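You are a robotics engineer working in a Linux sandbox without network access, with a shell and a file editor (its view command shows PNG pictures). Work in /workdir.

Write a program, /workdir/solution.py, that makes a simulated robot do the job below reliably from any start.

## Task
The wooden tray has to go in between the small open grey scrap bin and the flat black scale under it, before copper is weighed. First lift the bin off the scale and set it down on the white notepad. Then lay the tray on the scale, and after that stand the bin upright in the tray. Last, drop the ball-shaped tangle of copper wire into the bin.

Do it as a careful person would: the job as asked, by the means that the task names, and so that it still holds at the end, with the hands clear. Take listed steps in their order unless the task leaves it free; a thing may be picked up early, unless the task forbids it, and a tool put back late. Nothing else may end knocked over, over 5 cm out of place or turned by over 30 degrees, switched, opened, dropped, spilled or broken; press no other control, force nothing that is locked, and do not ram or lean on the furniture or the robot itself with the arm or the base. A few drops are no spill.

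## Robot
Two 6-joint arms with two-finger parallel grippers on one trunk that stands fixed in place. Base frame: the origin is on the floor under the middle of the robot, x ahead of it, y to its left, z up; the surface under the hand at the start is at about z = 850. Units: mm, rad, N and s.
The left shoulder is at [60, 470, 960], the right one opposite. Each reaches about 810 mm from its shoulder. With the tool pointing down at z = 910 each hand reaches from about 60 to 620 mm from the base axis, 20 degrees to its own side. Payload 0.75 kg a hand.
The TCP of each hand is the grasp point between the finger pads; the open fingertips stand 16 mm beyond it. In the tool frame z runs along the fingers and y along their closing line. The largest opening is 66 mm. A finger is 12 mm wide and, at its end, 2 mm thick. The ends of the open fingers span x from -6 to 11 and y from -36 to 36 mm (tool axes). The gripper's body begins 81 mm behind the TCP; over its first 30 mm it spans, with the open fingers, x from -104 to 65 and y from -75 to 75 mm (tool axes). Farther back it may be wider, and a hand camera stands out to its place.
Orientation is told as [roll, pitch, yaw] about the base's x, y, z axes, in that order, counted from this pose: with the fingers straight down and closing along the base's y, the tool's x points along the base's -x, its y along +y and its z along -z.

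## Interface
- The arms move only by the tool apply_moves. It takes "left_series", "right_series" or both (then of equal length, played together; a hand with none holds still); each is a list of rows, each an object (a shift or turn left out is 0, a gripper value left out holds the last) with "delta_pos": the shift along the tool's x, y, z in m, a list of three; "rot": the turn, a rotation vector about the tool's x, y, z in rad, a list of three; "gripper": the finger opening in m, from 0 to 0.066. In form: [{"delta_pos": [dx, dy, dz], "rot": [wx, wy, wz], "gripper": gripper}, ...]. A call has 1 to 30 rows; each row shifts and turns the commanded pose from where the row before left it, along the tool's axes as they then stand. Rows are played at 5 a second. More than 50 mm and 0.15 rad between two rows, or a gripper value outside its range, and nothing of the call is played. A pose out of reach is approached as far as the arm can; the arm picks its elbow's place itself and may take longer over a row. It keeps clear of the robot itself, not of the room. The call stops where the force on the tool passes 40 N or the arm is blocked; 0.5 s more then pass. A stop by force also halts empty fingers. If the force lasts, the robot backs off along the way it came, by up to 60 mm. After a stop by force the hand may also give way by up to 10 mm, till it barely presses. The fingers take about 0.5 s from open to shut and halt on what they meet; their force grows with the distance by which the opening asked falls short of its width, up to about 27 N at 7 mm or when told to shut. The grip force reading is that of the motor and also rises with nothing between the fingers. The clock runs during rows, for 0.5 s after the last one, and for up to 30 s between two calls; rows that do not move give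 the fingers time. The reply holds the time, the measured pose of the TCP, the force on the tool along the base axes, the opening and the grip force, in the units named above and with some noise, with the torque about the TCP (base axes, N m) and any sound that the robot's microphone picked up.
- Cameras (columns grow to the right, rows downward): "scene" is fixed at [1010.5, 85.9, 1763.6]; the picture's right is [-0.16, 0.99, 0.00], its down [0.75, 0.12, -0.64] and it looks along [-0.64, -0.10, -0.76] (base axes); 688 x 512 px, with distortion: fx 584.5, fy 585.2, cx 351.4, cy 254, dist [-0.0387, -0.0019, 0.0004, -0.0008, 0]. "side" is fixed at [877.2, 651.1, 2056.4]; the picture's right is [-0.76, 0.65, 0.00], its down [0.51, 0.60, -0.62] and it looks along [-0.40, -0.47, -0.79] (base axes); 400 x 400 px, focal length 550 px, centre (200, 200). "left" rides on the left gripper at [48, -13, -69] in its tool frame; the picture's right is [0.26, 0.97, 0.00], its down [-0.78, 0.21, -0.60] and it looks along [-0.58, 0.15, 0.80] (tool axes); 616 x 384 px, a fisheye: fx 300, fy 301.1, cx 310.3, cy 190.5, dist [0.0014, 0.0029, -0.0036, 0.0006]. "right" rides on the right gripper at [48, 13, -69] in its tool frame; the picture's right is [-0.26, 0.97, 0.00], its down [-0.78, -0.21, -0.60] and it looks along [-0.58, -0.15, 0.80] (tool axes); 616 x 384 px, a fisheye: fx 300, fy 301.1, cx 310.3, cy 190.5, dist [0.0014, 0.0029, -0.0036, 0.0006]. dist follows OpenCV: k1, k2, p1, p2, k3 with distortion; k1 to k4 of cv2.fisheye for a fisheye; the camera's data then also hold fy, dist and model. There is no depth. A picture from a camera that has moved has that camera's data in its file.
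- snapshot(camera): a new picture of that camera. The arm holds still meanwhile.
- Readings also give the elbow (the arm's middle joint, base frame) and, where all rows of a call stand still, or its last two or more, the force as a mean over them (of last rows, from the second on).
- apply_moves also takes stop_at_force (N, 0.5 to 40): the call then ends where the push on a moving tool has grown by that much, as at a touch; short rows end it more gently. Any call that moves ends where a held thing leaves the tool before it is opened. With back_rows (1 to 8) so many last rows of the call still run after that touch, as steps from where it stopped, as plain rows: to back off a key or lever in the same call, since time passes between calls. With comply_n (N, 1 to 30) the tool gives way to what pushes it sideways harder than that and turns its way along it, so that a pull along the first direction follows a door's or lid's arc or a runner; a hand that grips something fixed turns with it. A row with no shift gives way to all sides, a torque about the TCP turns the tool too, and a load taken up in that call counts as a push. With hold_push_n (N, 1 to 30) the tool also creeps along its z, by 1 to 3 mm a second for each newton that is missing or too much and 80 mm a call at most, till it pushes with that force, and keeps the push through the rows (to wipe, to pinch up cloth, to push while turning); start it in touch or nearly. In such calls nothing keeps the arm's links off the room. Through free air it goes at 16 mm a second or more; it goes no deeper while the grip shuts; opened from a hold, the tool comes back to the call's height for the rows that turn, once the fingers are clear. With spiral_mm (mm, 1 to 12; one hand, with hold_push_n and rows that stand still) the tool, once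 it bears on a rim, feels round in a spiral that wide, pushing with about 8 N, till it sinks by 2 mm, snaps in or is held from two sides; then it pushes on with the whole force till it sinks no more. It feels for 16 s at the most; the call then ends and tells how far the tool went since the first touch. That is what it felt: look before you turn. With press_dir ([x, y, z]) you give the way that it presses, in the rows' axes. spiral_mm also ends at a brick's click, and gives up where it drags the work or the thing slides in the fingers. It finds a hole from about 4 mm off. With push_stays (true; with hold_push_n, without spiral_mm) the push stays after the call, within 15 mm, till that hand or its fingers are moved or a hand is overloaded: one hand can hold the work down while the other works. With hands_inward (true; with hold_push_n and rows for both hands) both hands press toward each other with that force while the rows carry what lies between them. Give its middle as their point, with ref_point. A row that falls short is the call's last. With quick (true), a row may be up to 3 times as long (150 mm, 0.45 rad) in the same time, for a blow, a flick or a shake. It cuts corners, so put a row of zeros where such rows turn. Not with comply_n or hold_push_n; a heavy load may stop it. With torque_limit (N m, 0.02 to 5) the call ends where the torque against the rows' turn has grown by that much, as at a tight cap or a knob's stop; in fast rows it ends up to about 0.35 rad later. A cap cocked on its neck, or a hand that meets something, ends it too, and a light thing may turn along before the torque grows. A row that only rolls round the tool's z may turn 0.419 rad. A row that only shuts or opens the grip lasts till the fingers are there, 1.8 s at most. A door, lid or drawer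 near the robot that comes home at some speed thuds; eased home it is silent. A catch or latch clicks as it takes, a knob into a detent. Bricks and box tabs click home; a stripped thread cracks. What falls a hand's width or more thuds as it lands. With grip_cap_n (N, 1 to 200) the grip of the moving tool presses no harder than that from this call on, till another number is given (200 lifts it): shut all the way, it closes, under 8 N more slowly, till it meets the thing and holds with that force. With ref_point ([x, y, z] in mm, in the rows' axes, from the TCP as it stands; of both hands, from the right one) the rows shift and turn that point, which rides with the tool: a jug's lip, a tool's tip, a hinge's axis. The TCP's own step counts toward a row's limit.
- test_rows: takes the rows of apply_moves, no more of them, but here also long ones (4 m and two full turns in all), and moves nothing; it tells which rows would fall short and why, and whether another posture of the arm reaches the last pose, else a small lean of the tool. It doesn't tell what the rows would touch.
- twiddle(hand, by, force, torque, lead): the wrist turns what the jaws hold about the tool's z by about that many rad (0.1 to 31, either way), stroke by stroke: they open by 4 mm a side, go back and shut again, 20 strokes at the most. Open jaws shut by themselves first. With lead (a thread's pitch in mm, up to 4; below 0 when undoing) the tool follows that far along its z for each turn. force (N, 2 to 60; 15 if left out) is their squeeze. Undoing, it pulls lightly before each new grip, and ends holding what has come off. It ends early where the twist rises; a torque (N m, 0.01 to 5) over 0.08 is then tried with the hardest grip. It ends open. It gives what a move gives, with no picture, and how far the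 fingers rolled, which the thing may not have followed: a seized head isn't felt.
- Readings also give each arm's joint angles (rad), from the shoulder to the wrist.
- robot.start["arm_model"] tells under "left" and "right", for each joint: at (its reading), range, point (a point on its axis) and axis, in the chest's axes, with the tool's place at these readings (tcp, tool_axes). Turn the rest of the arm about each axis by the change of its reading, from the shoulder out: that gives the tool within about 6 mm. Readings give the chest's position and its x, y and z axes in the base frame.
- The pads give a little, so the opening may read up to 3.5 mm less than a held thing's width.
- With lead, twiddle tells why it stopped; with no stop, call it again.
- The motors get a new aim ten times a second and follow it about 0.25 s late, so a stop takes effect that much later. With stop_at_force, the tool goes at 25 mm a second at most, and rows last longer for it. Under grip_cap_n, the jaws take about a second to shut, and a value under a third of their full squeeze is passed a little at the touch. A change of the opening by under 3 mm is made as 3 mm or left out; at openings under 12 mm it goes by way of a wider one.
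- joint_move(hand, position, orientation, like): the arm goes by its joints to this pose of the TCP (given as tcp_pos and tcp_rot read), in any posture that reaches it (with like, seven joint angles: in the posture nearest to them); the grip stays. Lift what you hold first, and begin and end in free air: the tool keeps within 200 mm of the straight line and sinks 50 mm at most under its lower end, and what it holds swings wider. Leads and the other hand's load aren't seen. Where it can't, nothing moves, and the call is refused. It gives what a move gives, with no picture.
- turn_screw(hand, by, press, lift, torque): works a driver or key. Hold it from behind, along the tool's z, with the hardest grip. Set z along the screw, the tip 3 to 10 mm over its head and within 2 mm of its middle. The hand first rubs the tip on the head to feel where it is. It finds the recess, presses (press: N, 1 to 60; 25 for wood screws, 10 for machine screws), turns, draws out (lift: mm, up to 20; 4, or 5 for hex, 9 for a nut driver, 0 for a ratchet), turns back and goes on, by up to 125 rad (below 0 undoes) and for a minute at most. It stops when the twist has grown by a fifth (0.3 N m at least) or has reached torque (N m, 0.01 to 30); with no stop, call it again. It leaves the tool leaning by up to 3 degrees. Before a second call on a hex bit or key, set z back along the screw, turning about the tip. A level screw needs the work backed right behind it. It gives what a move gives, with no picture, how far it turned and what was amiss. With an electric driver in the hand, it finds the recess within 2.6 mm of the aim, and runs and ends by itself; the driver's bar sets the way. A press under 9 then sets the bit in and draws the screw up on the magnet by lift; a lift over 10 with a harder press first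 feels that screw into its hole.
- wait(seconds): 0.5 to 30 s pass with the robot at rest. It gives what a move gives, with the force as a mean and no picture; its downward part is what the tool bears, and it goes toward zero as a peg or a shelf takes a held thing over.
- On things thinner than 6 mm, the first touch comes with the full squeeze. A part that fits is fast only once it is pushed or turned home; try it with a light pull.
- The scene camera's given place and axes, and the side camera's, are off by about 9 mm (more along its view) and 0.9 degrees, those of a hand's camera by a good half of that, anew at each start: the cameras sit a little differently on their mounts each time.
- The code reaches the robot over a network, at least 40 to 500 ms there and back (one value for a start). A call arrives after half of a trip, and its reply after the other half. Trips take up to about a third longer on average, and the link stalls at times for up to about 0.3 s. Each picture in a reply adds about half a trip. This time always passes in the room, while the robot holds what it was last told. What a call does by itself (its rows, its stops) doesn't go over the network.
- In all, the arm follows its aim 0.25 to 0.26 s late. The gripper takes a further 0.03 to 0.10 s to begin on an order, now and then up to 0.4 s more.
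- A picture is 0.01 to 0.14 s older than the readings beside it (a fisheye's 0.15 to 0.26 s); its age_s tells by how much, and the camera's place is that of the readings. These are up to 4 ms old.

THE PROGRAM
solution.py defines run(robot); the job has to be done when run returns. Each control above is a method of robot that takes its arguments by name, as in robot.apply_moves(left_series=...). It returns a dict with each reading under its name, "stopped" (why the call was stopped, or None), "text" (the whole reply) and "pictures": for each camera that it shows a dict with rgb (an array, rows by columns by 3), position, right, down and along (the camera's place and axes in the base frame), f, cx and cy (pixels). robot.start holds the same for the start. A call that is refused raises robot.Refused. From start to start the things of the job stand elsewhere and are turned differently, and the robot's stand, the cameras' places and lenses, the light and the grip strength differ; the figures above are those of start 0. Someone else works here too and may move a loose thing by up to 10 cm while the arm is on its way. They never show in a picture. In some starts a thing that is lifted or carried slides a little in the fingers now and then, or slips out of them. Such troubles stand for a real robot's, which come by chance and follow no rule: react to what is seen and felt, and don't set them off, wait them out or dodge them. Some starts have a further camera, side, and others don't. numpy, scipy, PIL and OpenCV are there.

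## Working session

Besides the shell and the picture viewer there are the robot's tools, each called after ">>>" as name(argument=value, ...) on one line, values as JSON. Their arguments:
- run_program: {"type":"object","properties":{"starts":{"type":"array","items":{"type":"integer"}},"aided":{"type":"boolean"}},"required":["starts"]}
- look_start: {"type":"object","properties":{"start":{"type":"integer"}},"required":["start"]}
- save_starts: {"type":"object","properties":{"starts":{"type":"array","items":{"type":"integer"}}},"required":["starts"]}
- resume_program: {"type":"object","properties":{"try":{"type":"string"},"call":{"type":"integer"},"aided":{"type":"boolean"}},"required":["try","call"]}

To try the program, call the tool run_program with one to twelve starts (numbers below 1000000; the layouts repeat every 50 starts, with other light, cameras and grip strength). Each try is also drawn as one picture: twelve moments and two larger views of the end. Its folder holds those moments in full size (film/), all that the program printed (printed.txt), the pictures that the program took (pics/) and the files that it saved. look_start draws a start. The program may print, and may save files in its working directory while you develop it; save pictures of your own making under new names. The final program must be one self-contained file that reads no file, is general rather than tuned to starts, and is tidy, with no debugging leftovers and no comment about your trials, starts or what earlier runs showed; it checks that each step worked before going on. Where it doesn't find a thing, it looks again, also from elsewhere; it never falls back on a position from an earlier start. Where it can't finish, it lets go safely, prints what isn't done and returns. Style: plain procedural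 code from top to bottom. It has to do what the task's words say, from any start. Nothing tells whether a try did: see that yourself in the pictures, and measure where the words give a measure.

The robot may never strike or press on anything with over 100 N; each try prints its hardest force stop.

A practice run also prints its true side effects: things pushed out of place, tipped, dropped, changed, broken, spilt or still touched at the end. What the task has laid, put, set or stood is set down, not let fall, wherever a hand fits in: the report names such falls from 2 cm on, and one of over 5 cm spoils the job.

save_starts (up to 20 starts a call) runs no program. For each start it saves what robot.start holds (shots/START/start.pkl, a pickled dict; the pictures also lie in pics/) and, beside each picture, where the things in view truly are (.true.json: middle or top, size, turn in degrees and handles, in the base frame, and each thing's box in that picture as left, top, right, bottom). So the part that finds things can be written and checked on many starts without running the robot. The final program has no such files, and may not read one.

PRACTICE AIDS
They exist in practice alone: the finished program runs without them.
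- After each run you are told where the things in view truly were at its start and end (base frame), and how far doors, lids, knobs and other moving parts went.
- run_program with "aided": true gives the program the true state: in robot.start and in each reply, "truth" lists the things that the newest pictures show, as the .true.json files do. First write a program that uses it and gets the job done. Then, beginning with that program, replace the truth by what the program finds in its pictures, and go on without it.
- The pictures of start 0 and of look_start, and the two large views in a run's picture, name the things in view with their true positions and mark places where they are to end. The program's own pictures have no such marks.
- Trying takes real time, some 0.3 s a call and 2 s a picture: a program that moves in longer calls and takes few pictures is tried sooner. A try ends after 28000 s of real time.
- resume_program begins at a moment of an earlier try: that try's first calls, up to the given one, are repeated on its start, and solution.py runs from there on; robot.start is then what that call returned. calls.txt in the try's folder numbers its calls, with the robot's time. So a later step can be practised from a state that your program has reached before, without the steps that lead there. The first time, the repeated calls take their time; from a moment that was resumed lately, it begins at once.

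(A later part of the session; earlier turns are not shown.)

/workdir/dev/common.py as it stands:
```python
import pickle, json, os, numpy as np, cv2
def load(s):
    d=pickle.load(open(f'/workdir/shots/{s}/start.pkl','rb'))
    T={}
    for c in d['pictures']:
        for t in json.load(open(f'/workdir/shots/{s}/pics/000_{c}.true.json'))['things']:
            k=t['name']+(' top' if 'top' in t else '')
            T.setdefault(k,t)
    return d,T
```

View /workdir/dev/m0.jpg

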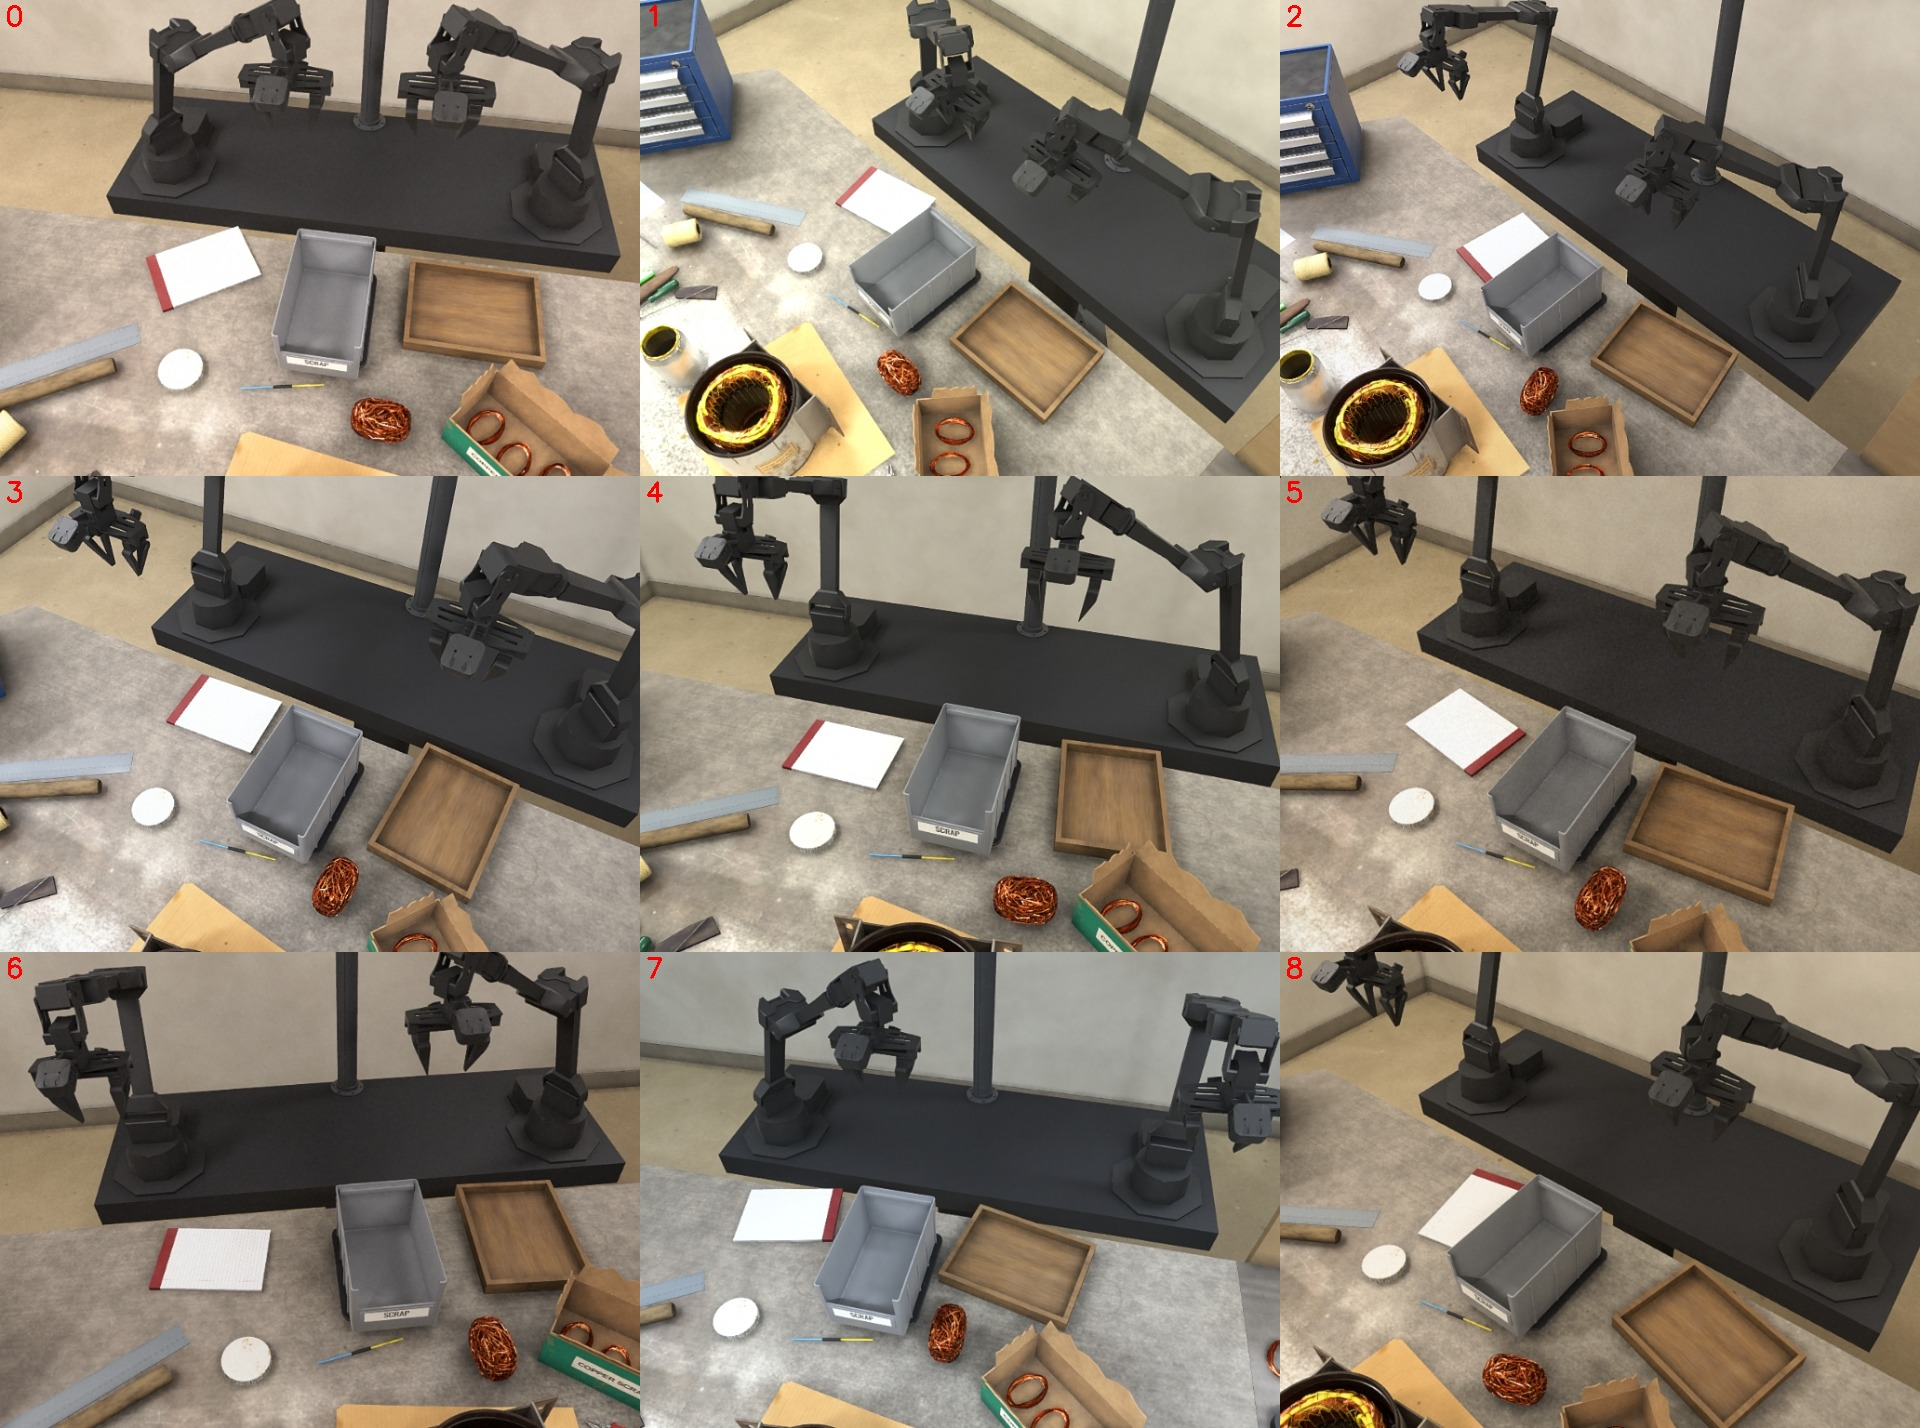

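View /workdir/dev/m1.jpg

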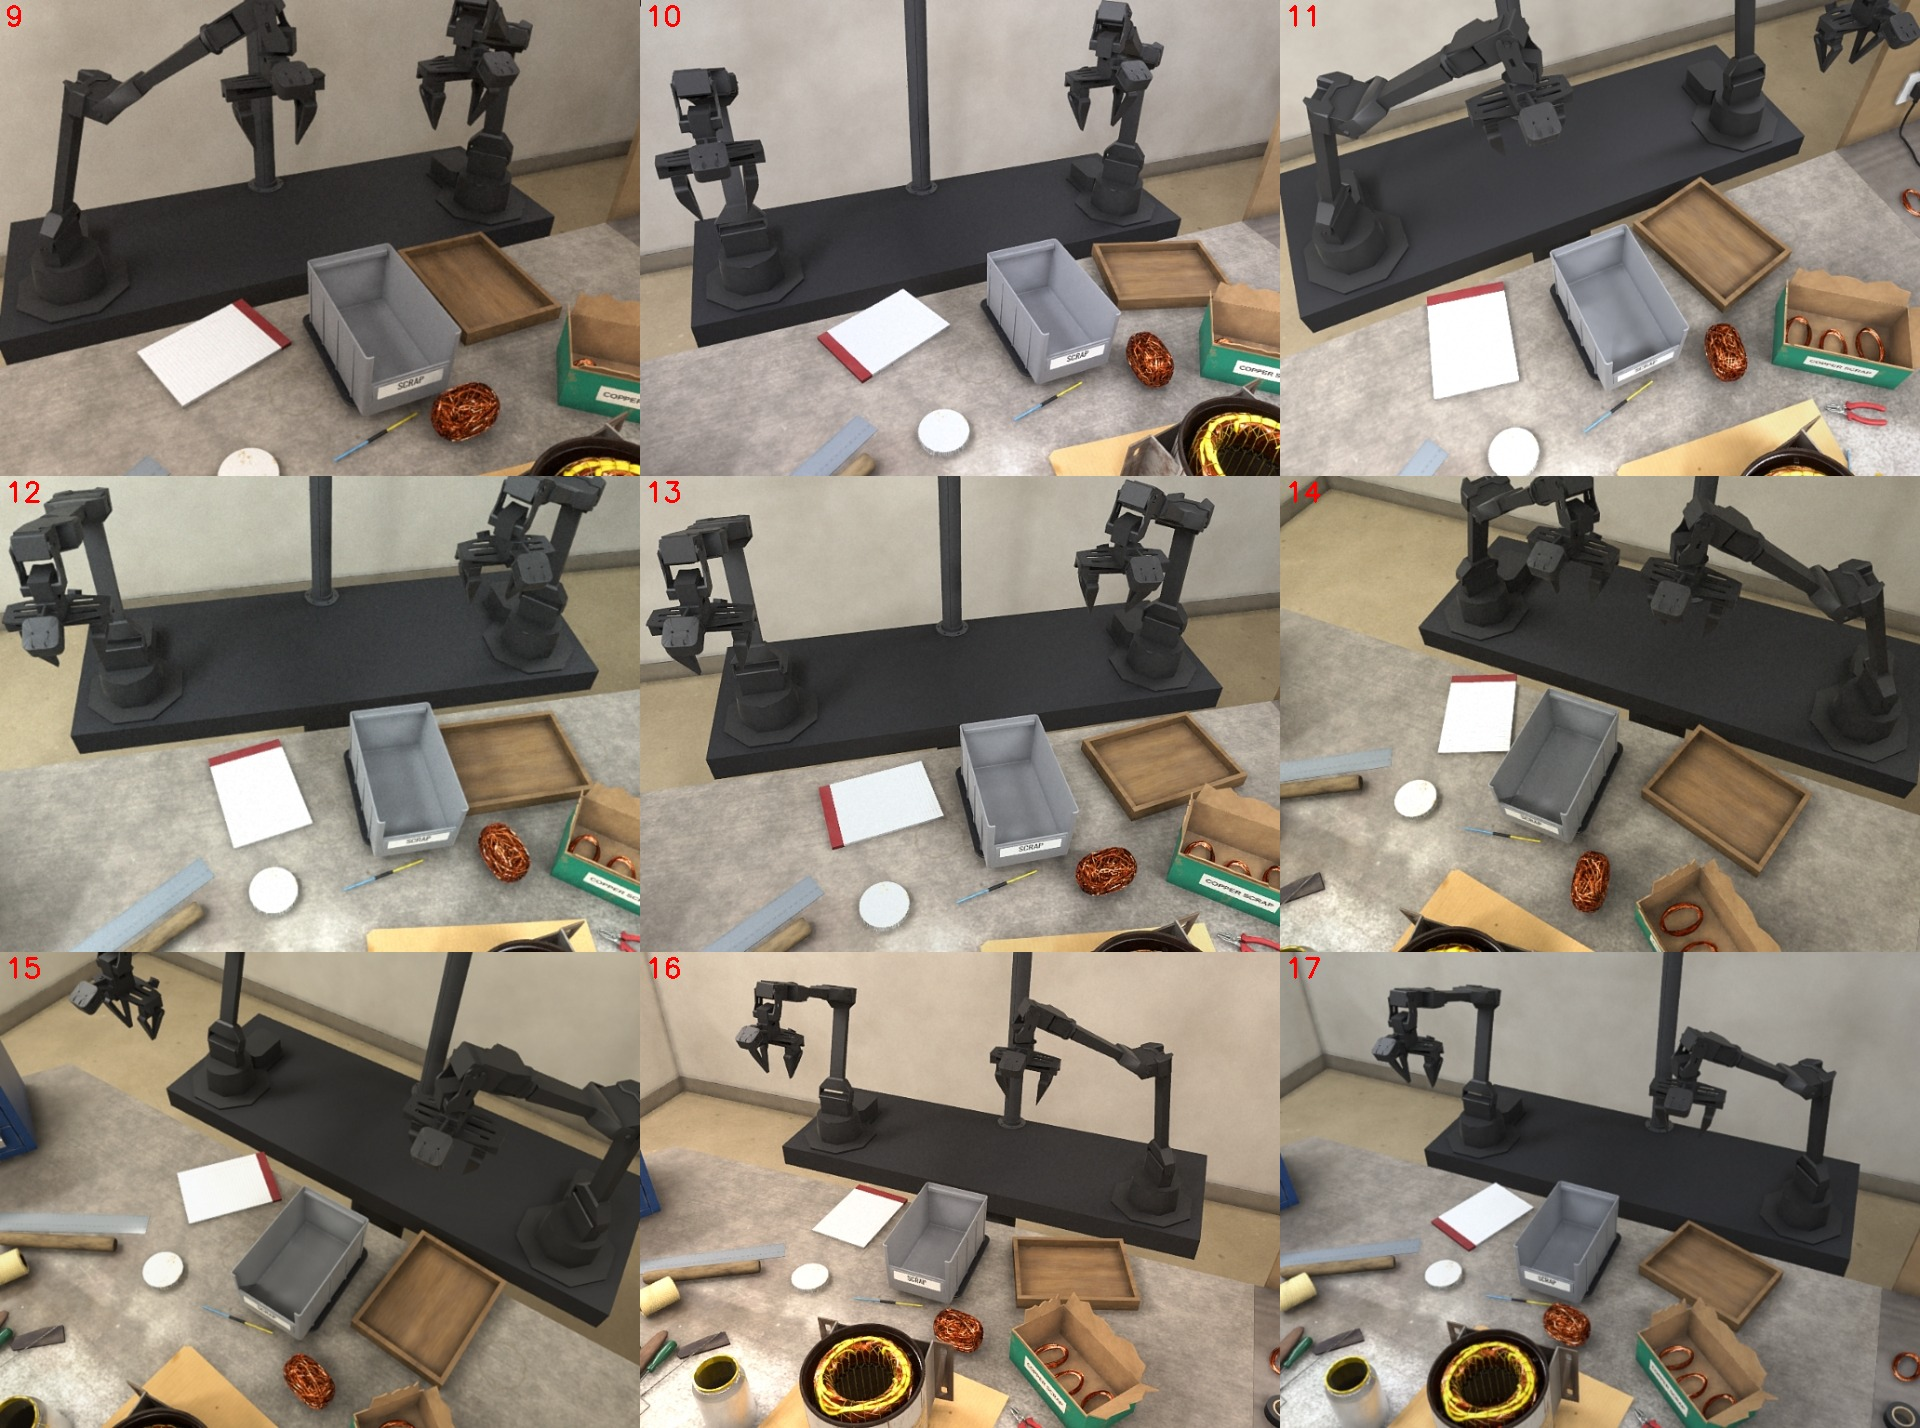

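View /workdir/dev/m2.jpg

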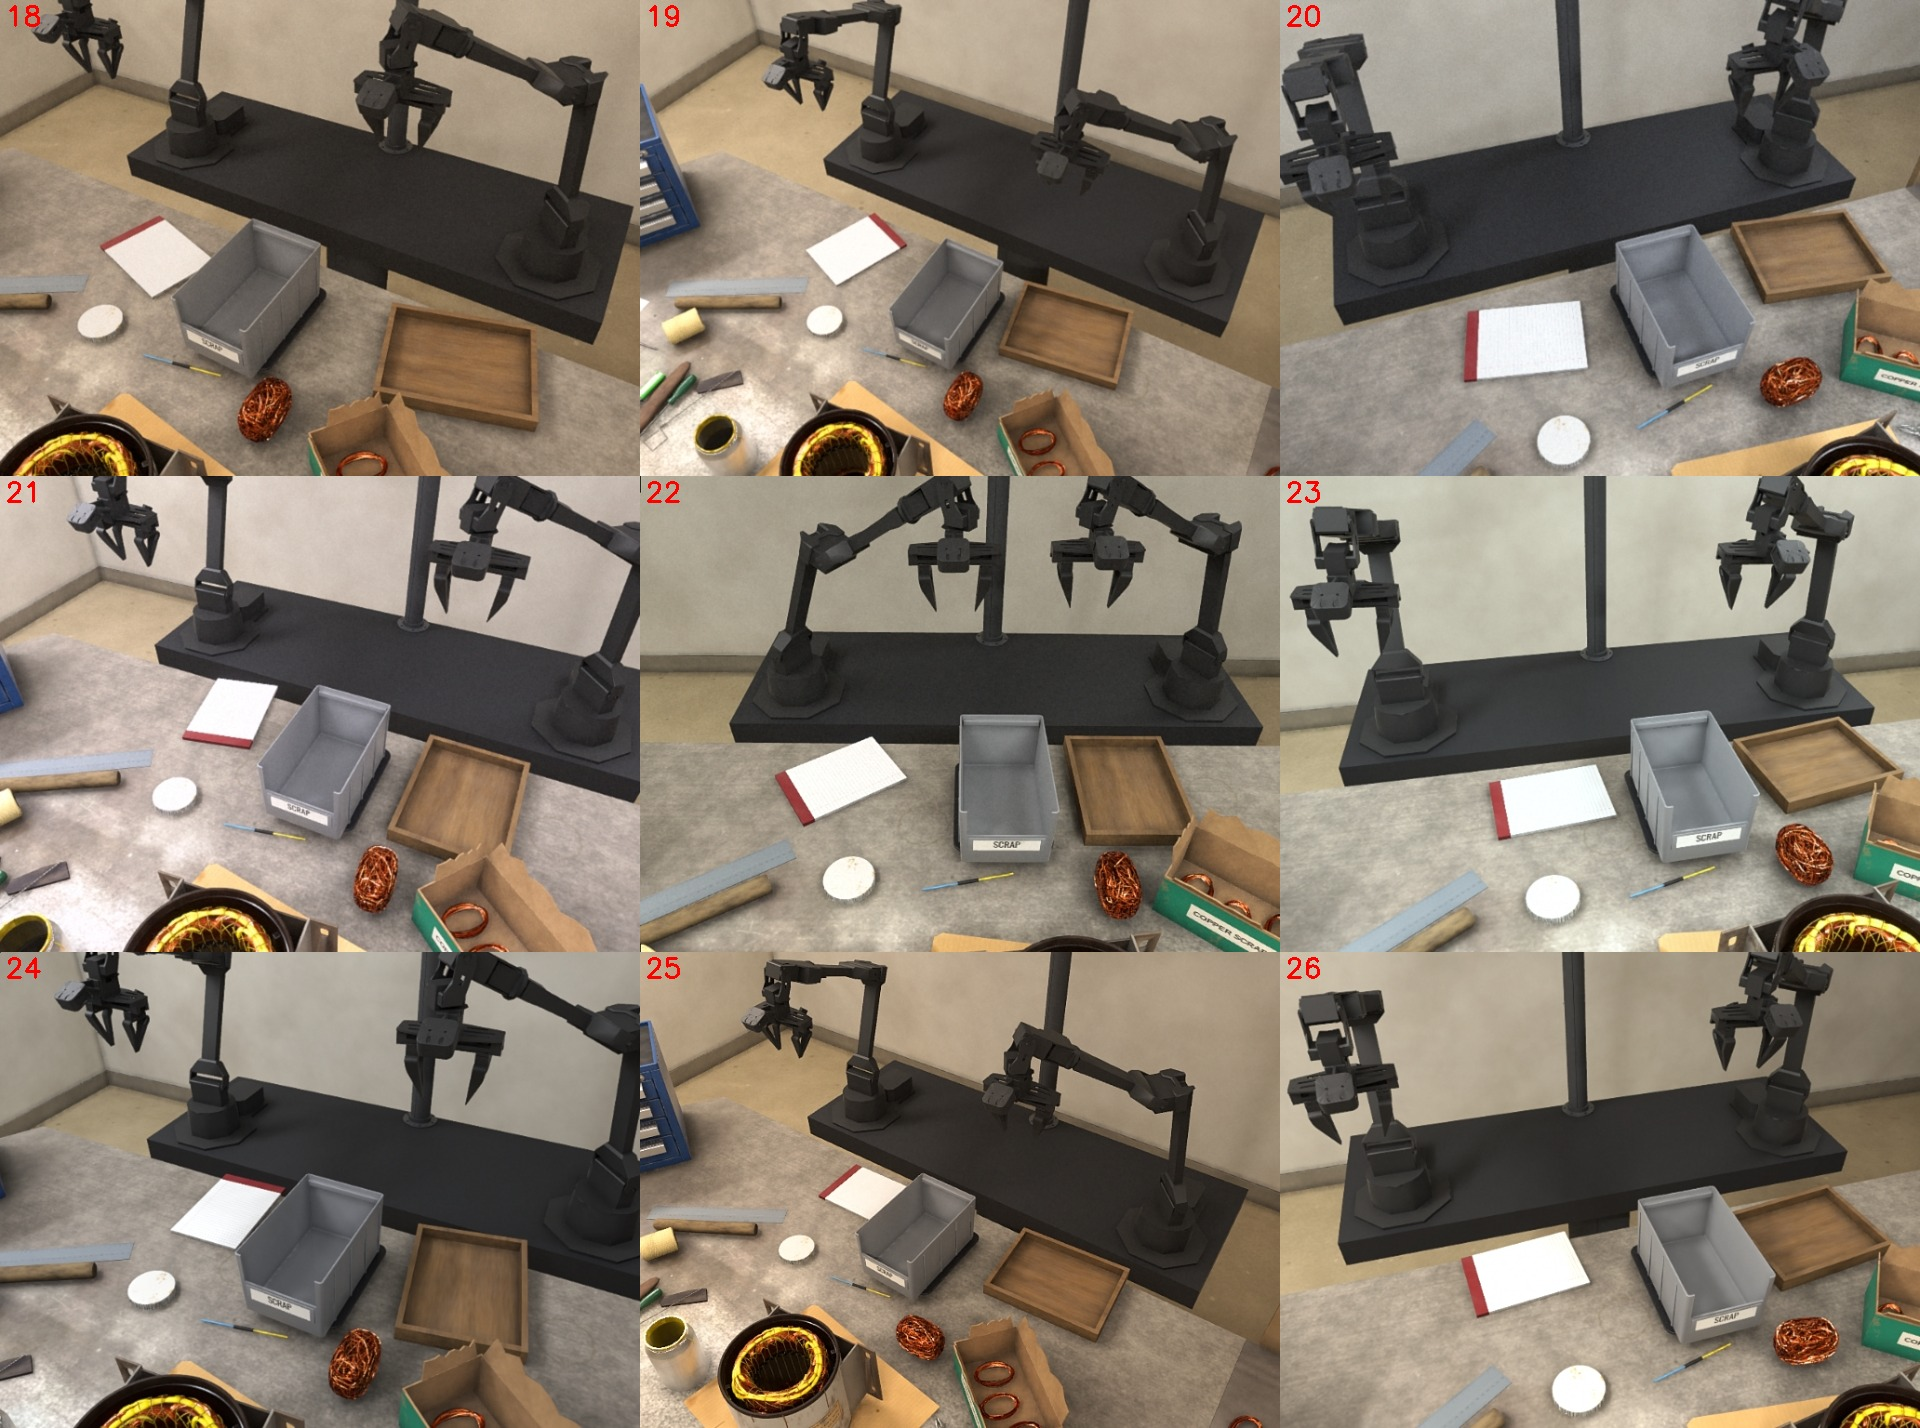

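```bash
cd /workdir; python3 - <<'E'
import sys; sys.path.insert(0,'/workdir/dev')
from common import *
ims=[]
for s in [9,21,22,24]:
    d,T=load(s)
    t=[t for t in json.load(open(f'/workdir/shots/{s}/pics/000_scene.true.json'))['things'] if t['name']=='parts bin' and 'box' in t][0]
    b=t['box']; cx=(b[0]+b[2])//2; cy=(b[1]+b[3])//2
    im=d['pictures']['scene']['rgb'][cy-105:cy+105,cx-105:cx+105,::-1]
    ims.append(cv2.resize(im,None,fx=3.5,fy=3.5,interpolation=cv2.INTER_CUBIC))
cv2.imwrite('dev/a.jpg',np.vstack([np.hstack(ims[:2]),np.hstack(ims[2:])]),[1,92])
ims=[]
for s in [0,9,22]:
    d,T=load(s)
    ims.append(np.hstack([d['pictures'][c]['rgb'][:,:,::-1] for c in('right','left')]))
cv2.imwrite('dev/b.jpg',cv2.resize(np.vstack(ims),None,fx=1.3,fy=1.3,interpolation=cv2.INTER_CUBIC),[1,92])
E
```

```text
(no output)
```

View /workdir/dev/a.jpg

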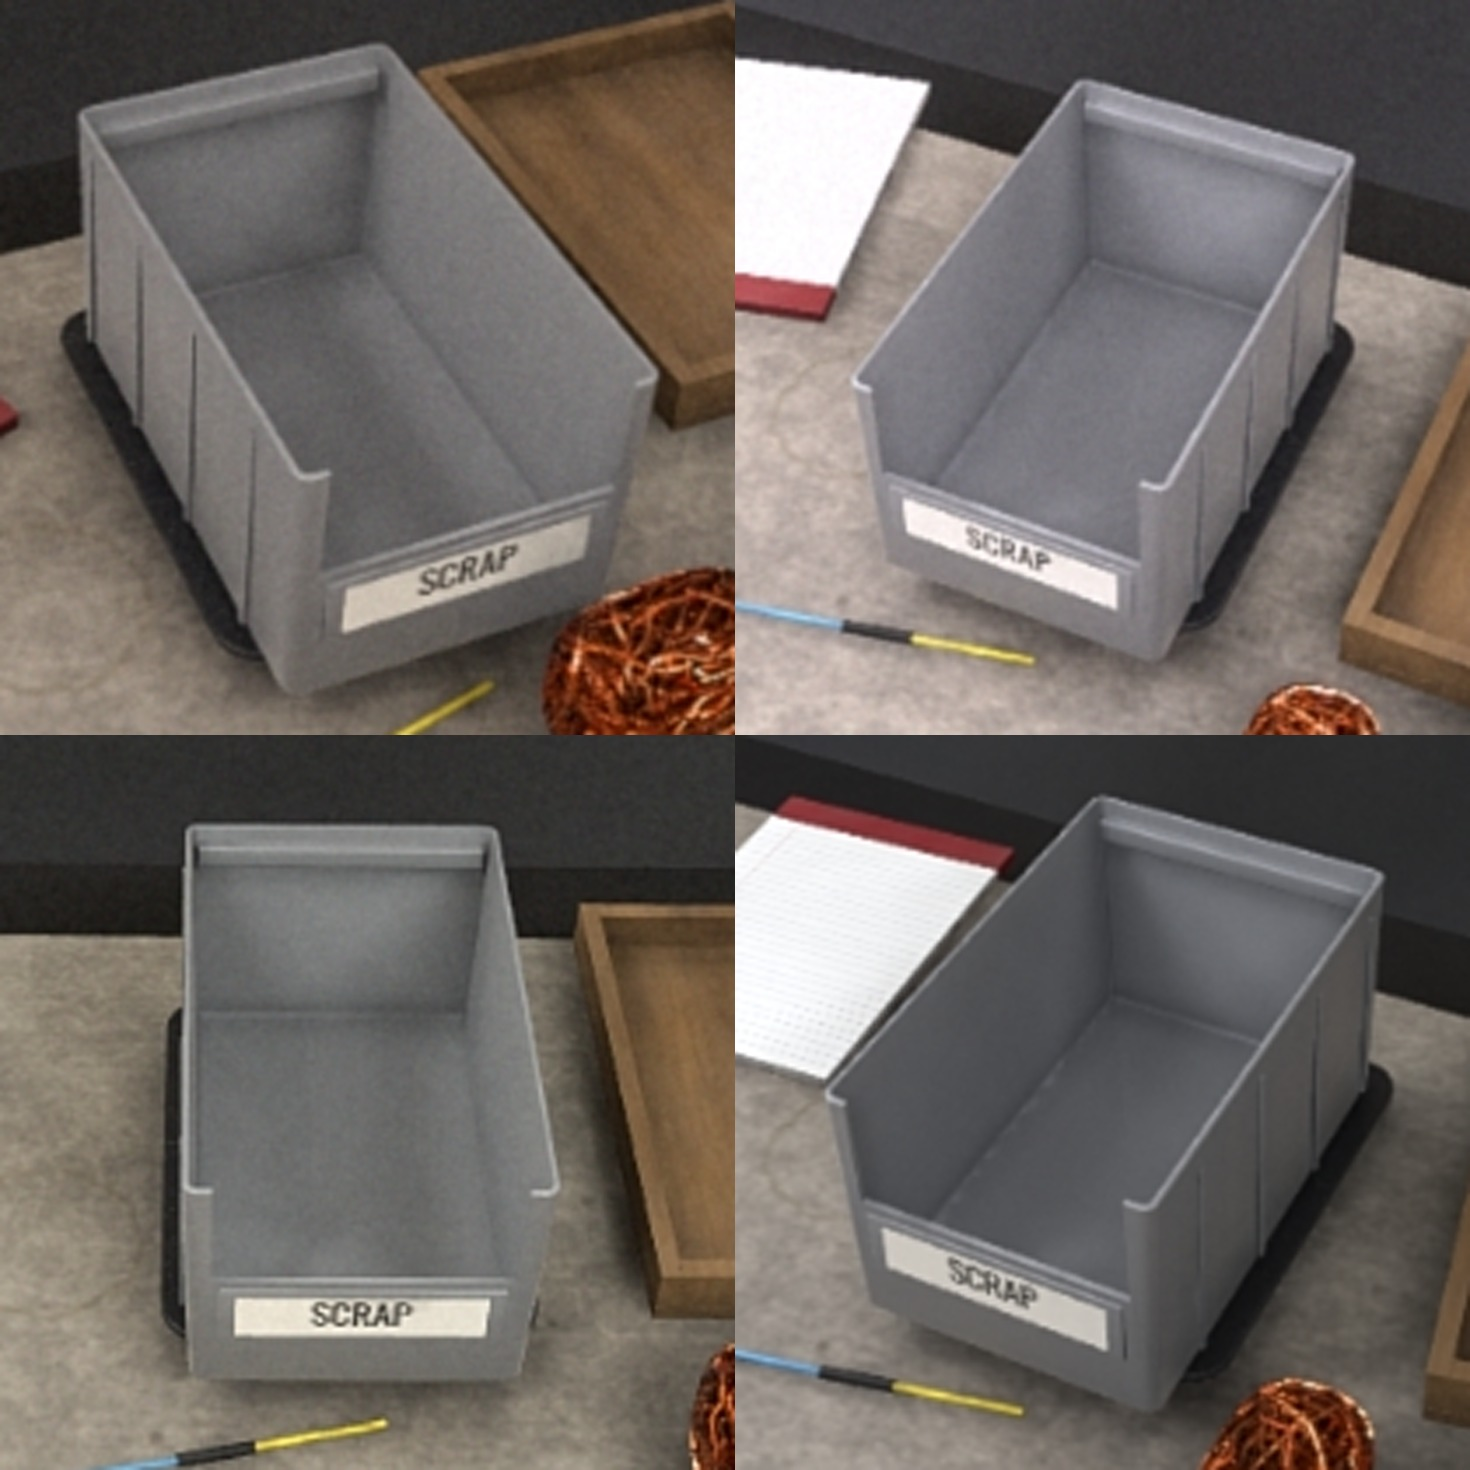

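View /workdir/dev/b.jpg

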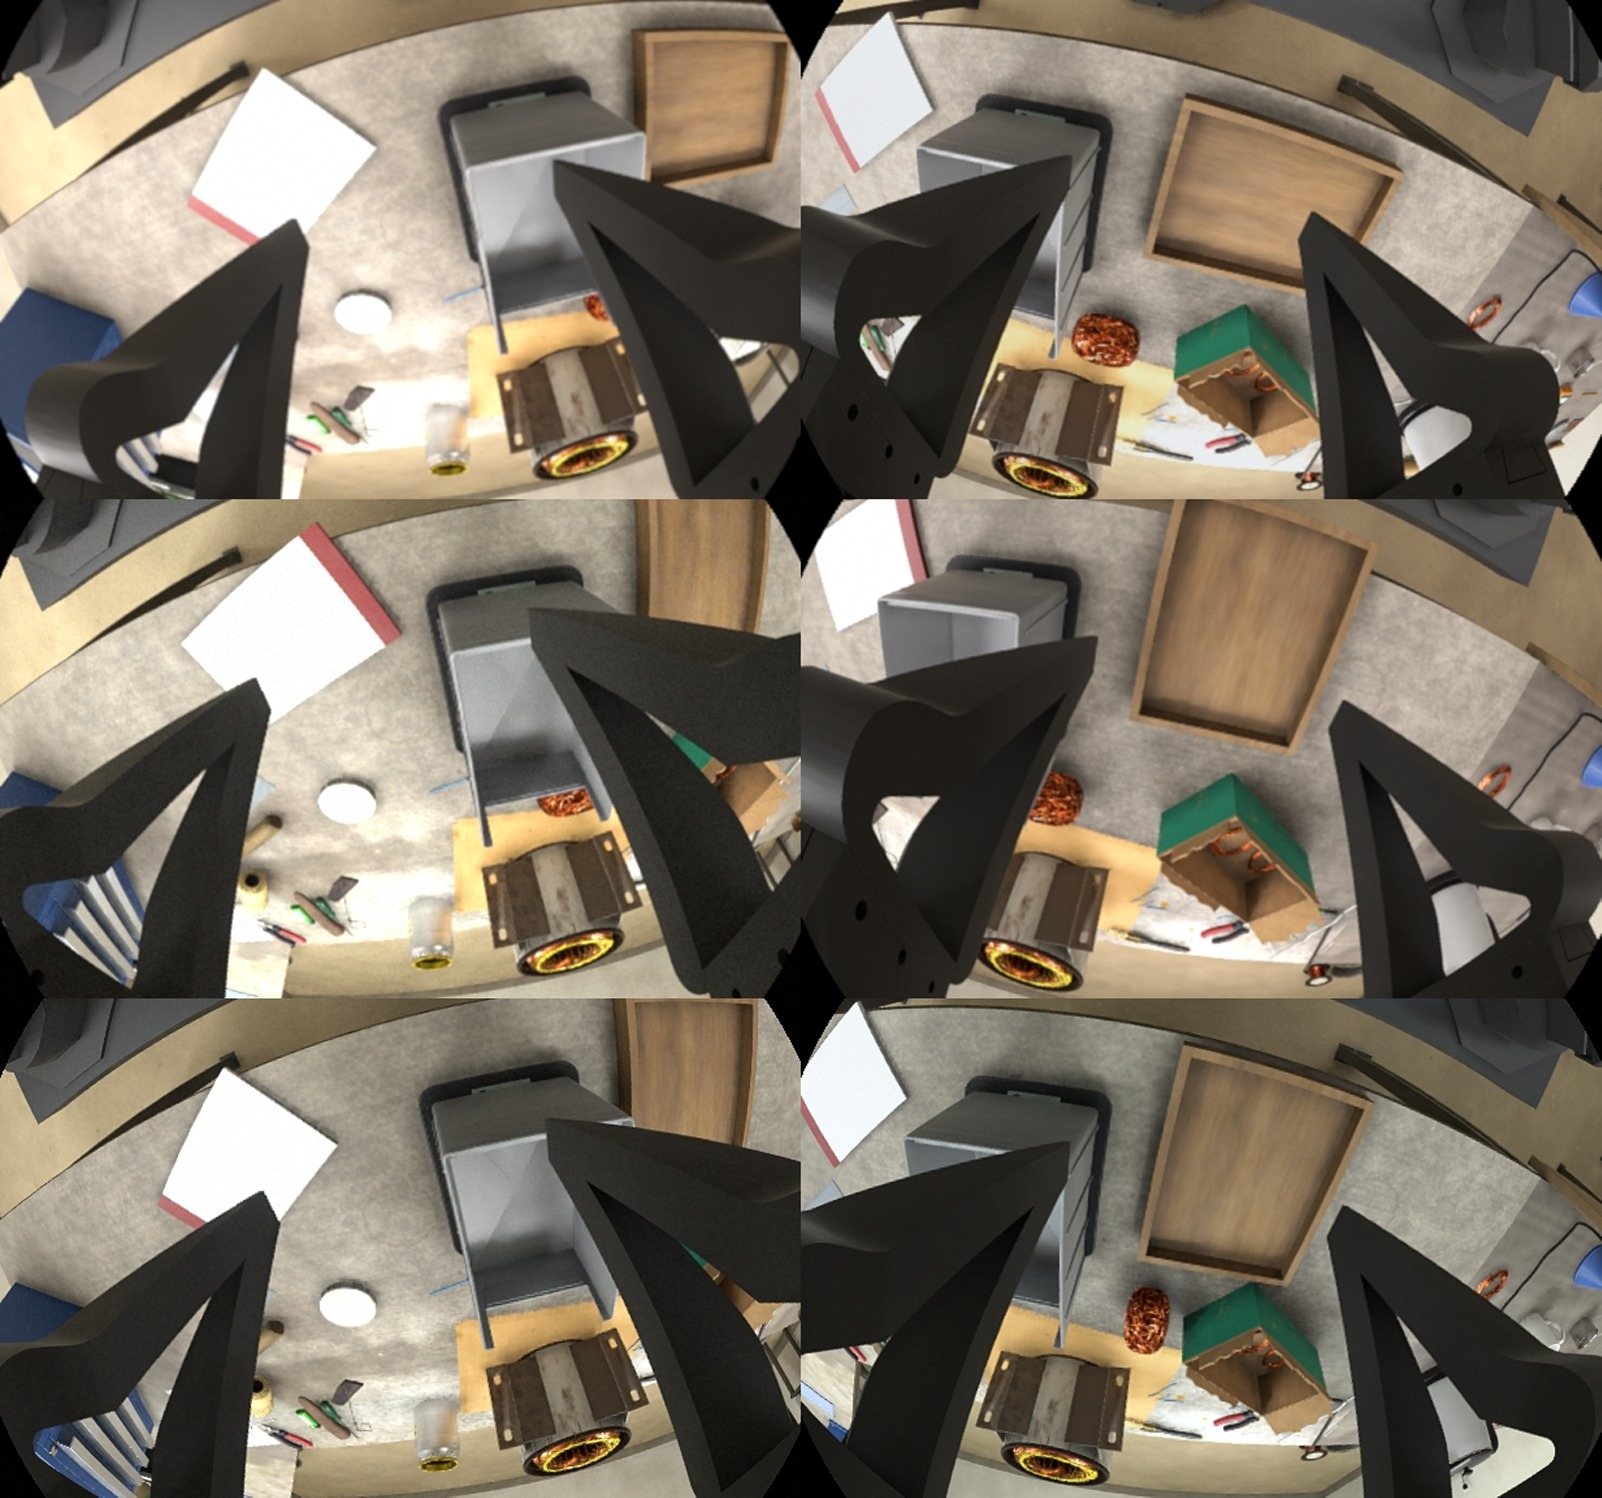

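```bash
cd /workdir; cat > solution.py <<'E'
import numpy as np, pickle, os, time
from scipy.spatial.transform import Rotation as Rot
R0=np.diag([-1.,1,-1])
LOG=[]
def pose(r,h): return np.array(r[h+'_tcp_pos']), Rot.from_euler('xyz',r[h+'_tcp_rot']).as_matrix()@R0
def show(tag,r,h):
    print(tag,r['t'],r[h+'_tcp_pos'],r[h+'_tcp_rot'],r[h+'_force'],r[h+'_grip_width'],r['stopped'],list(r.get('pictures',{})))
def run(robot):
    print(os.getcwd(), os.listdir('.'), os.path.exists('/workdir/dev'), dir(robot))
    r=robot.start
    h='right'
    show('start',r,h)
    z=dict(delta_pos=[0,0,0])
    r=robot.apply_moves(right_series=[z]); show('zero',r,h); print(r['text']); print(r.keys())
    for i in range(3):
        r=robot.apply_moves(right_series=[z]); show('zero',r,h)
    r=robot.apply_moves(right_series=[dict(delta_pos=[-.02,0,0])]*5); show('x+100',r,h)
    r=robot.wait(seconds=1); show('wait',r,h)
    for i in range(3):
        r=robot.apply_moves(right_series=[z]); show('zero',r,h)
    r=robot.apply_moves(right_series=[dict(delta_pos=[0,0,.02])]*5); show('z-100',r,h)
    for i in range(6):
        r=robot.apply_moves(right_series=[dict(delta_pos=[0,0,-.002])]); show('z+2',r,h)
    for i in range(6):
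        r=robot.apply_moves(right_series=[dict(delta_pos=[0,.002,0])]); show('y+2',r,h)
    for i in range(6):
        r=robot.apply_moves(right_series=[dict(delta_pos=[0,-.002,0])]); show('y-2',r,h)
    r=robot.snapshot(camera='right'); print(r.keys(), r['text']); print(r.get('truth'))
    r=robot.test_rows(right_series=[dict(delta_pos=[-.3,0,0])]); print(r['text'])
    for g in (0.04,0.02,0.0):
        r=robot.apply_moves(right_series=[dict(gripper=g)]); show('g',r,h); print(r['right_finger_force'])
        r=robot.snapshot(camera='right')
E
```

```text
(no output)
```

>>> run_program(starts=[0], aided=true)

```text
start 0: the program ran to its end; ended at 27 s after 36 calls; force stops 0; side effects: none; picture: runs/003_start0/film.png
truly, at the start (base frame, mm): parts bin middle [460.0, -10.0, 931.0], turned 90.0 degrees; notepad middle [363.0, -294.0, 854.0], turned -146.0 degrees; wooden tray middle [391.0, 268.0, 865.0], turned -91.0 degrees; kitchen scale pan top [458.0, -10.0, 868.0], turned -90.0 degrees; wooden tray top [391.0, 268.0, 858.0], turned -91.0 degrees; tangled copper wad middle [648.0, 110.0, 886.0], turned -1.0 degrees; parts bin top [460.0, -10.0, 873.0], turned 90.0 degrees; kitchen scale middle [440.0, -10.0, 859.0], turned -90.0 degrees
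truly, at the end (base frame, mm): parts bin middle [460.0, -10.0, 931.0], turned 90.0 degrees; notepad middle [363.0, -294.0, 854.0], turned -146.0 degrees; wooden tray middle [391.0, 268.0, 865.0], turned -91.0 degrees; kitchen scale pan top [458.0, -10.0, 868.0], turned -90.0 degrees; wooden tray top [391.0, 268.0, 858.0], turned -91.0 degrees; tangled copper wad middle [648.0, 110.0, 886.0], turned -1.0 degrees; parts bin top [460.0, -10.0, 873.0], turned 90.0 degrees; kitchen scale middle [440.0, -10.0, 859.0], turned -90.0 degrees; spliced lead middle [600.0, -70.0, 853.0], turned 102.0 degrees; varnish tin lid middle [600.0, -260.0, 857.0], turned 90.0 degrees

y+2 18.3 [288.5, -105.3, 1094.0] [0.0, 0.0, 0.003] [-8.8, -16.3, -10.4] 66.0 None []
y+2 19.1 [289.0, -103.0, 1094.6] [0.0, -0.002, 0.003] [-8.3, -15.6, -9.6] 66.0 None []
y-2 19.9 [288.7, -102.7, 1094.4] [0.0, -0.002, 0.003] [0.5, 1.5, 2.3] 66.0 None []
y-2 20.6 [288.1, -103.7, 1091.3] [-0.009, 0.003, 0.003] [5.1, 8.8, 7.5] 66.0 None []
y-2 21.4 [288.5, -104.6, 1089.6] [-0.012, 0.007, 0.002] [5.8, 11.6, 7.8] 66.0 None []
y-2 22.2 [288.9, -105.8, 1086.5] [-0.018, 0.011, 0.002] [8.0, 13.7, 9.0] 66.0 None []
y-2 23.0 [289.7, -107.6, 1083.8] [-0.024, 0.014, 0.002] [10.3, 18.5, 8.9] 66.0 None []
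y-2 23.8 [289.8, -109.0, 1082.6] [-0.026, 0.016, 0.002] [11.6, 19.5, 8.8] 66.0 None []
dict_keys(['stopped', 'text', 'taken', 'truth', 'pictures']) taken
[{'name': 'parts bin', 'centre': [460.0, -10.0, 931.0], 'size': [150.0, 235.0, 125.0], 'yaw': 90.0, 'tilt': 0, 'foot_top_z': [868.0, 994.0], 'handles': [[575.0, -10.0, 933.0]]}, {'name': 'notepad', 'centre': [363.0, -294.0, 854.0], 'size': [148.0, 210.0, 8.0], 'yaw': -146.0, 'tilt': 0, 'foot_top_z': [850.0, 858.0]}, {'name': 'wooden tray', 'centre': [391.0, 268.0, 865.0], 'size': [260.0, 200.0, 30.0], 'yaw': -91.0, 'tilt': 0, 'foot_top_z': [850.0, 880.0]}, {'name': 'kitchen scale pan', 'top': [458.0, -10.0, 868.0], 'size': [146.0, 140.0], 'yaw': -90.0}, {'name': 'wooden tray', 'top': [391.0, 268.0, 858.0], 'size': [236.0, 176.0], 'yaw': -91.0}, {'name': 'tangled copper wad', 'centre': [648.0, 110.0, 886.0], 'size': [61.0, 97.0, 72.0], 'yaw': -1.0, 'tilt': 0, 'foot_top_z': [850.0, 922.0]}, {'name': 'parts bin', 'top': [460.0, -10.0, 873.0], 'size': [136.0, 221.0], 'yaw': 90.0}, {'name': 'kitchen scale', 'centre': [440.0, -10.0, 859.0], 'size': [170.0, 220.0, 18.0], 'yaw': -90.0, 'tilt': 0, 'foot_top_z': [850.0, 868.0]}, {'name': 'spliced lead', 'centre': [600.0, -70.0, 853.0], 'size': [150.0, 6.0, 6.0], 'yaw': 102.0, 'tilt': 0, 'foot_top_z': [850.0, 856.0]}, {'name': 'varnish tin lid', 'centre': [600.0, -260.0, 857.0], 'size': [81.0, 81.0, 14.0], 'yaw': 90.0, 'tilt': 0, 'foot_top_z': [850.0, 864.0]}]
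right hand would fall short: row 1 (row 1: joint 5 at its end (1 is at the shoulder); short by 171.0 mm and 0.0 rad; no clear posture reaches the last pose from here)
g 25.0 [290.6, -109.7, 1082.5] [-0.024, 0.017, 0.0] [8.1, 16.4, 6.5] 40.0 None []
0.0
g 26.1 [290.5, -109.7, 1082.6] [-0.024, 0.017, 0.0] [9.5, 15.1, 5.2] 20.0 None []
0.1
g 27.2 [290.3, -110.2, 1082.9] [-0.026, 0.019, 0.0] [1.4, 3.1, -3.8] 0.0 None []
21.3
```

```bash
cd /workdir; ls runs/003_start0 runs/003_start0/*/; head -c 4500 runs/003_start0/printed.txt; head -5 runs/003_start0/calls.txt
```

```text
runs/003_start0:
calls.txt
film
film.png
pics
printed.txt
solution.py

runs/003_start0/film/:
00_0s.png
01_6s.png
02_6s.png
03_11s.png
04_11s.png
05_17s.png
06_17s.png
07_22s.png
08_22s.png
09_27s.png
10_27s.png
11_27s.png

runs/003_start0/pics/:
000_left.json
000_left.png
000_right.json
000_right.png
000_scene.json
000_scene.png
000_side.json
000_side.png
033_right.json
033_right.png
036_right.json
036_right.png
038_right.json
038_right.png
040_right.json
040_right.png
/workdir/runs/003_start0 ['.link', 'solution.py', 'printed.txt', 'pics'] True ['Refused', '__class__', '__delattr__', '__dict__', '__dir__', '__doc__', '__eq__', '__firstlineno__', '__format__', '__ge__', '__getattr__', '__getattribute__', '__getstate__', '__gt__', '__hash__', '__init__', '__init_subclass__', '__le__', '__lt__', '__module__', '__ne__', '__new__', '__reduce__', '__reduce_ex__', '__repr__', '__setattr__', '__sizeof__', '__static_attributes__', '__str__', '__subclasshook__', '__weakref__', '_answer', '_n', 'start']
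start 0.0 [268.4, -110.8, 1180.6] [-0.01, 0.005, 0.002] [0.3, -0.9, -0.4] 66.0 None ['scene', 'right', 'left', 'side']
zero 0.8 [268.3, -110.9, 1180.6] [-0.01, 0.005, 0.002] [4.3, 6.3, 7.4] 66.0 None []
t: 0.8
left_tcp_pos: [253.0, 142.9, 1180.9]
left_tcp_rot: [0.011, 0.005, 0.0]
left_force: [-2.8, 5.8, -6.9]
left_mean force: [-2.43, 4.73, -5.93]
left_wrist_torque: [-0.21, -0.07, -0.03]
left_grip_width: 66.0
left_finger_force: 0.1
left_joint angles: [1.038, 0.19, 0.0, 0.904, 0.0, 2.058, 1.038]
left_elbow: [118.9, 370.9, 1243.1]
right_tcp_pos: [268.3, -110.9, 1180.6]
right_tcp_rot: [-0.01, 0.005, 0.002]
right_force: [4.3, 6.3, 7.4]
right_mean force: [3.31, 5.26, 6.31]
right_wrist_torque: [-0.26, 0.25, 0.06]
right_grip_width: 66.0
right_finger_force: 0.1
right_joint angles: [1.045, 0.377, 0.0, 0.618, 0.0, 2.159, 1.042]
right_elbow: [143.0, -326.2, 1217.0]
right joints allow a turn about the tool's z of: [1.92, -4.014]
chest position: [-0.1, 0.0, 959.9]
chest axes: [[1.0, 0.0, 0.0], [0.0, 1.0, 0.0], [0.0, 0.0, 1.0]]
dict_keys(['stopped', 'text', 't', 'left_tcp_pos', 'left_tcp_rot', 'left_force', 'left_mean force', 'left_wrist_torque', 'left_grip_width', 'left_finger_force', 'left_joint angles', 'left_elbow', 'right_tcp_pos', 'right_tcp_rot', 'right_force', 'right_mean force', 'right_wrist_torque', 'right_grip_width', 'right_finger_force', 'right_joint angles', 'right_elbow', "right joints allow a turn about the tool's z of", 'chest position', 'chest axes', 'truth', 'pictures'])
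zero 1.6 [268.3, -110.8, 1180.5] [-0.01, 0.005, 0.002] [3.6, 6.7, 7.3] 66.0 None []
zero 2.4 [268.3, -110.8, 1180.5] [-0.01, 0.005, 0.002] [4.6, 6.4, 6.7] 66.0 None []
zero 3.1 [268.3, -110.8, 1180.4] [-0.01, 0.005, 0.002] [3.3, 5.5, 6.7] 66.0 None []
x+100 4.1 [287.3, -112.8, 1182.7] [0.0, -0.002, 0.004] [-11.9, -18.8, -18.7] 66.0 None []
wait 5.7 [287.5, -112.7, 1182.8] [0.0, -0.002, 0.002] [-10.5, -16.6, -15.9] 66.0 None []
zero 6.5 [287.5, -112.8, 1182.7] [0.0, -0.002, 0.002] [0.6, 1.4, 5.7] 66.0 None []
zero 7.3 [287.6, -112.8, 1182.5] [0.0, -0.002, 0.002] [-0.3, 1.5, 3.8] 66.0 None []
zero 8.1 [287.7, -112.8, 1182.4] [0.0, -0.002, 0.002] [-0.1, 0.4, 3.2] 66.0 None []
z-100 9.7 [289.9, -109.4, 1070.0] [-0.026, 0.016, 0.002] [11.6, 17.4, 7.3] 66.0 None []
z+2 10.4 [289.9, -109.8, 1069.6] [-0.026, 0.016, 0.002] [1.4, 3.2, -4.8] 66.0 None []
z+2 11.2 [289.8, -110.4, 1071.7] [-0.026, 0.016, 0.002] [-0.6, -0.5, -7.9] 66.0 None []
z+2 12.0 [289.5, -110.7, 1073.9] [-0.028, 0.017, 0.002] [-0.4, -1.1, -8.1] 66.0 None []
z+2 12.8 [289.4, -111.1, 1077.1] [-0.026, 0.016, 0.002] [-1.4, -1.1, -8.8] 66.0 None []
z+2 13.6 [289.4, -111.1, 1079.8] [-0.024, 0.014, 0.002] [-1.2, -2.1, -7.8] 66.0 None []
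z+2 14.4 [289.5, -110.7, 1083.7] [-0.02, 0.012, 0.002] [-3.3, -4.3, -8.4] 66.0 None []
y+2 15.1 [289.7, -110.7, 1085.5] [-0.017, 0.01, 0.002] [-3.7, -6.0, -8.1] 66.0 None []
y+2 15.9 [290.1, -109.6, 1089.2] [-0.01, 0.005, 0.001] [-6.0, -11.0, -8.9] 66.0 None []
y+2 16.7 [289.1, -108.3, 1091.2] [-0.006, 0.002, 0.004] [-8.0, -12.8, -9.7] 66.0 None []
y+2 17.5 [288.9, -107.1, 1094.2] [0.0, 0.0, 0.003] [-9.6, -17.0, -10.2] 66.0 None []
y+2 18.3 [288.5, -105.3, 1094.0] [0.0, 0.0, 0.003] [-8.8, -16.3, -10.4] 66.0 None []
y+2 19.1 [289.0, -103.0, 1094.6] [0.0, -0.002, 0.003] [-8.3, -15.6, -9.6] 66.0 None []
y-2 19.9 [288.7, -102.7, 1094.4] [0.0, -0.002, 0.003] [0.5, 1.5, 2.3] 66.0 None []
y-2 20.6 [288.1, -103.7, 1091.3] [-0.009, 0.003, 0.003] [5.1, 8.8, 7.5] 66.0 None []
y-2 21.4 [288.5, -104.6, 1089.6] [-0.012, 0.007, 0.002] [5.8, 11.6, 7.8] 66.0 None []
y-2 22.2 [288.9, -105.8, 1086.5] [-0.018, 0.011, 0.002] [8.0, 13.7, 9.0] 66.0 None []
y-2 23.0 [289.7, -107.6, 1083.8] [-0.024, 0.014, 0.002] [10.3, 18.5, 8.9] 66.0 None []
y-2 23.8 [289.8, -109.0, 1082.6] [-0.026, 0.016, 0.002] [11.6, 19.5, 8.8] 66.0 None []
dict_keys(['stopped', 'text', 'taken', 'truth', 'pictures']) taken
[{'name': 'parts bin', 'centre': [460.0, -10.0, 931.0], 'size': [1501 0.8 s apply_moves
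2 1.6 s apply_moves
3 2.4 s apply_moves
4 3.1 s apply_moves
5 4.1 s apply_moves
```

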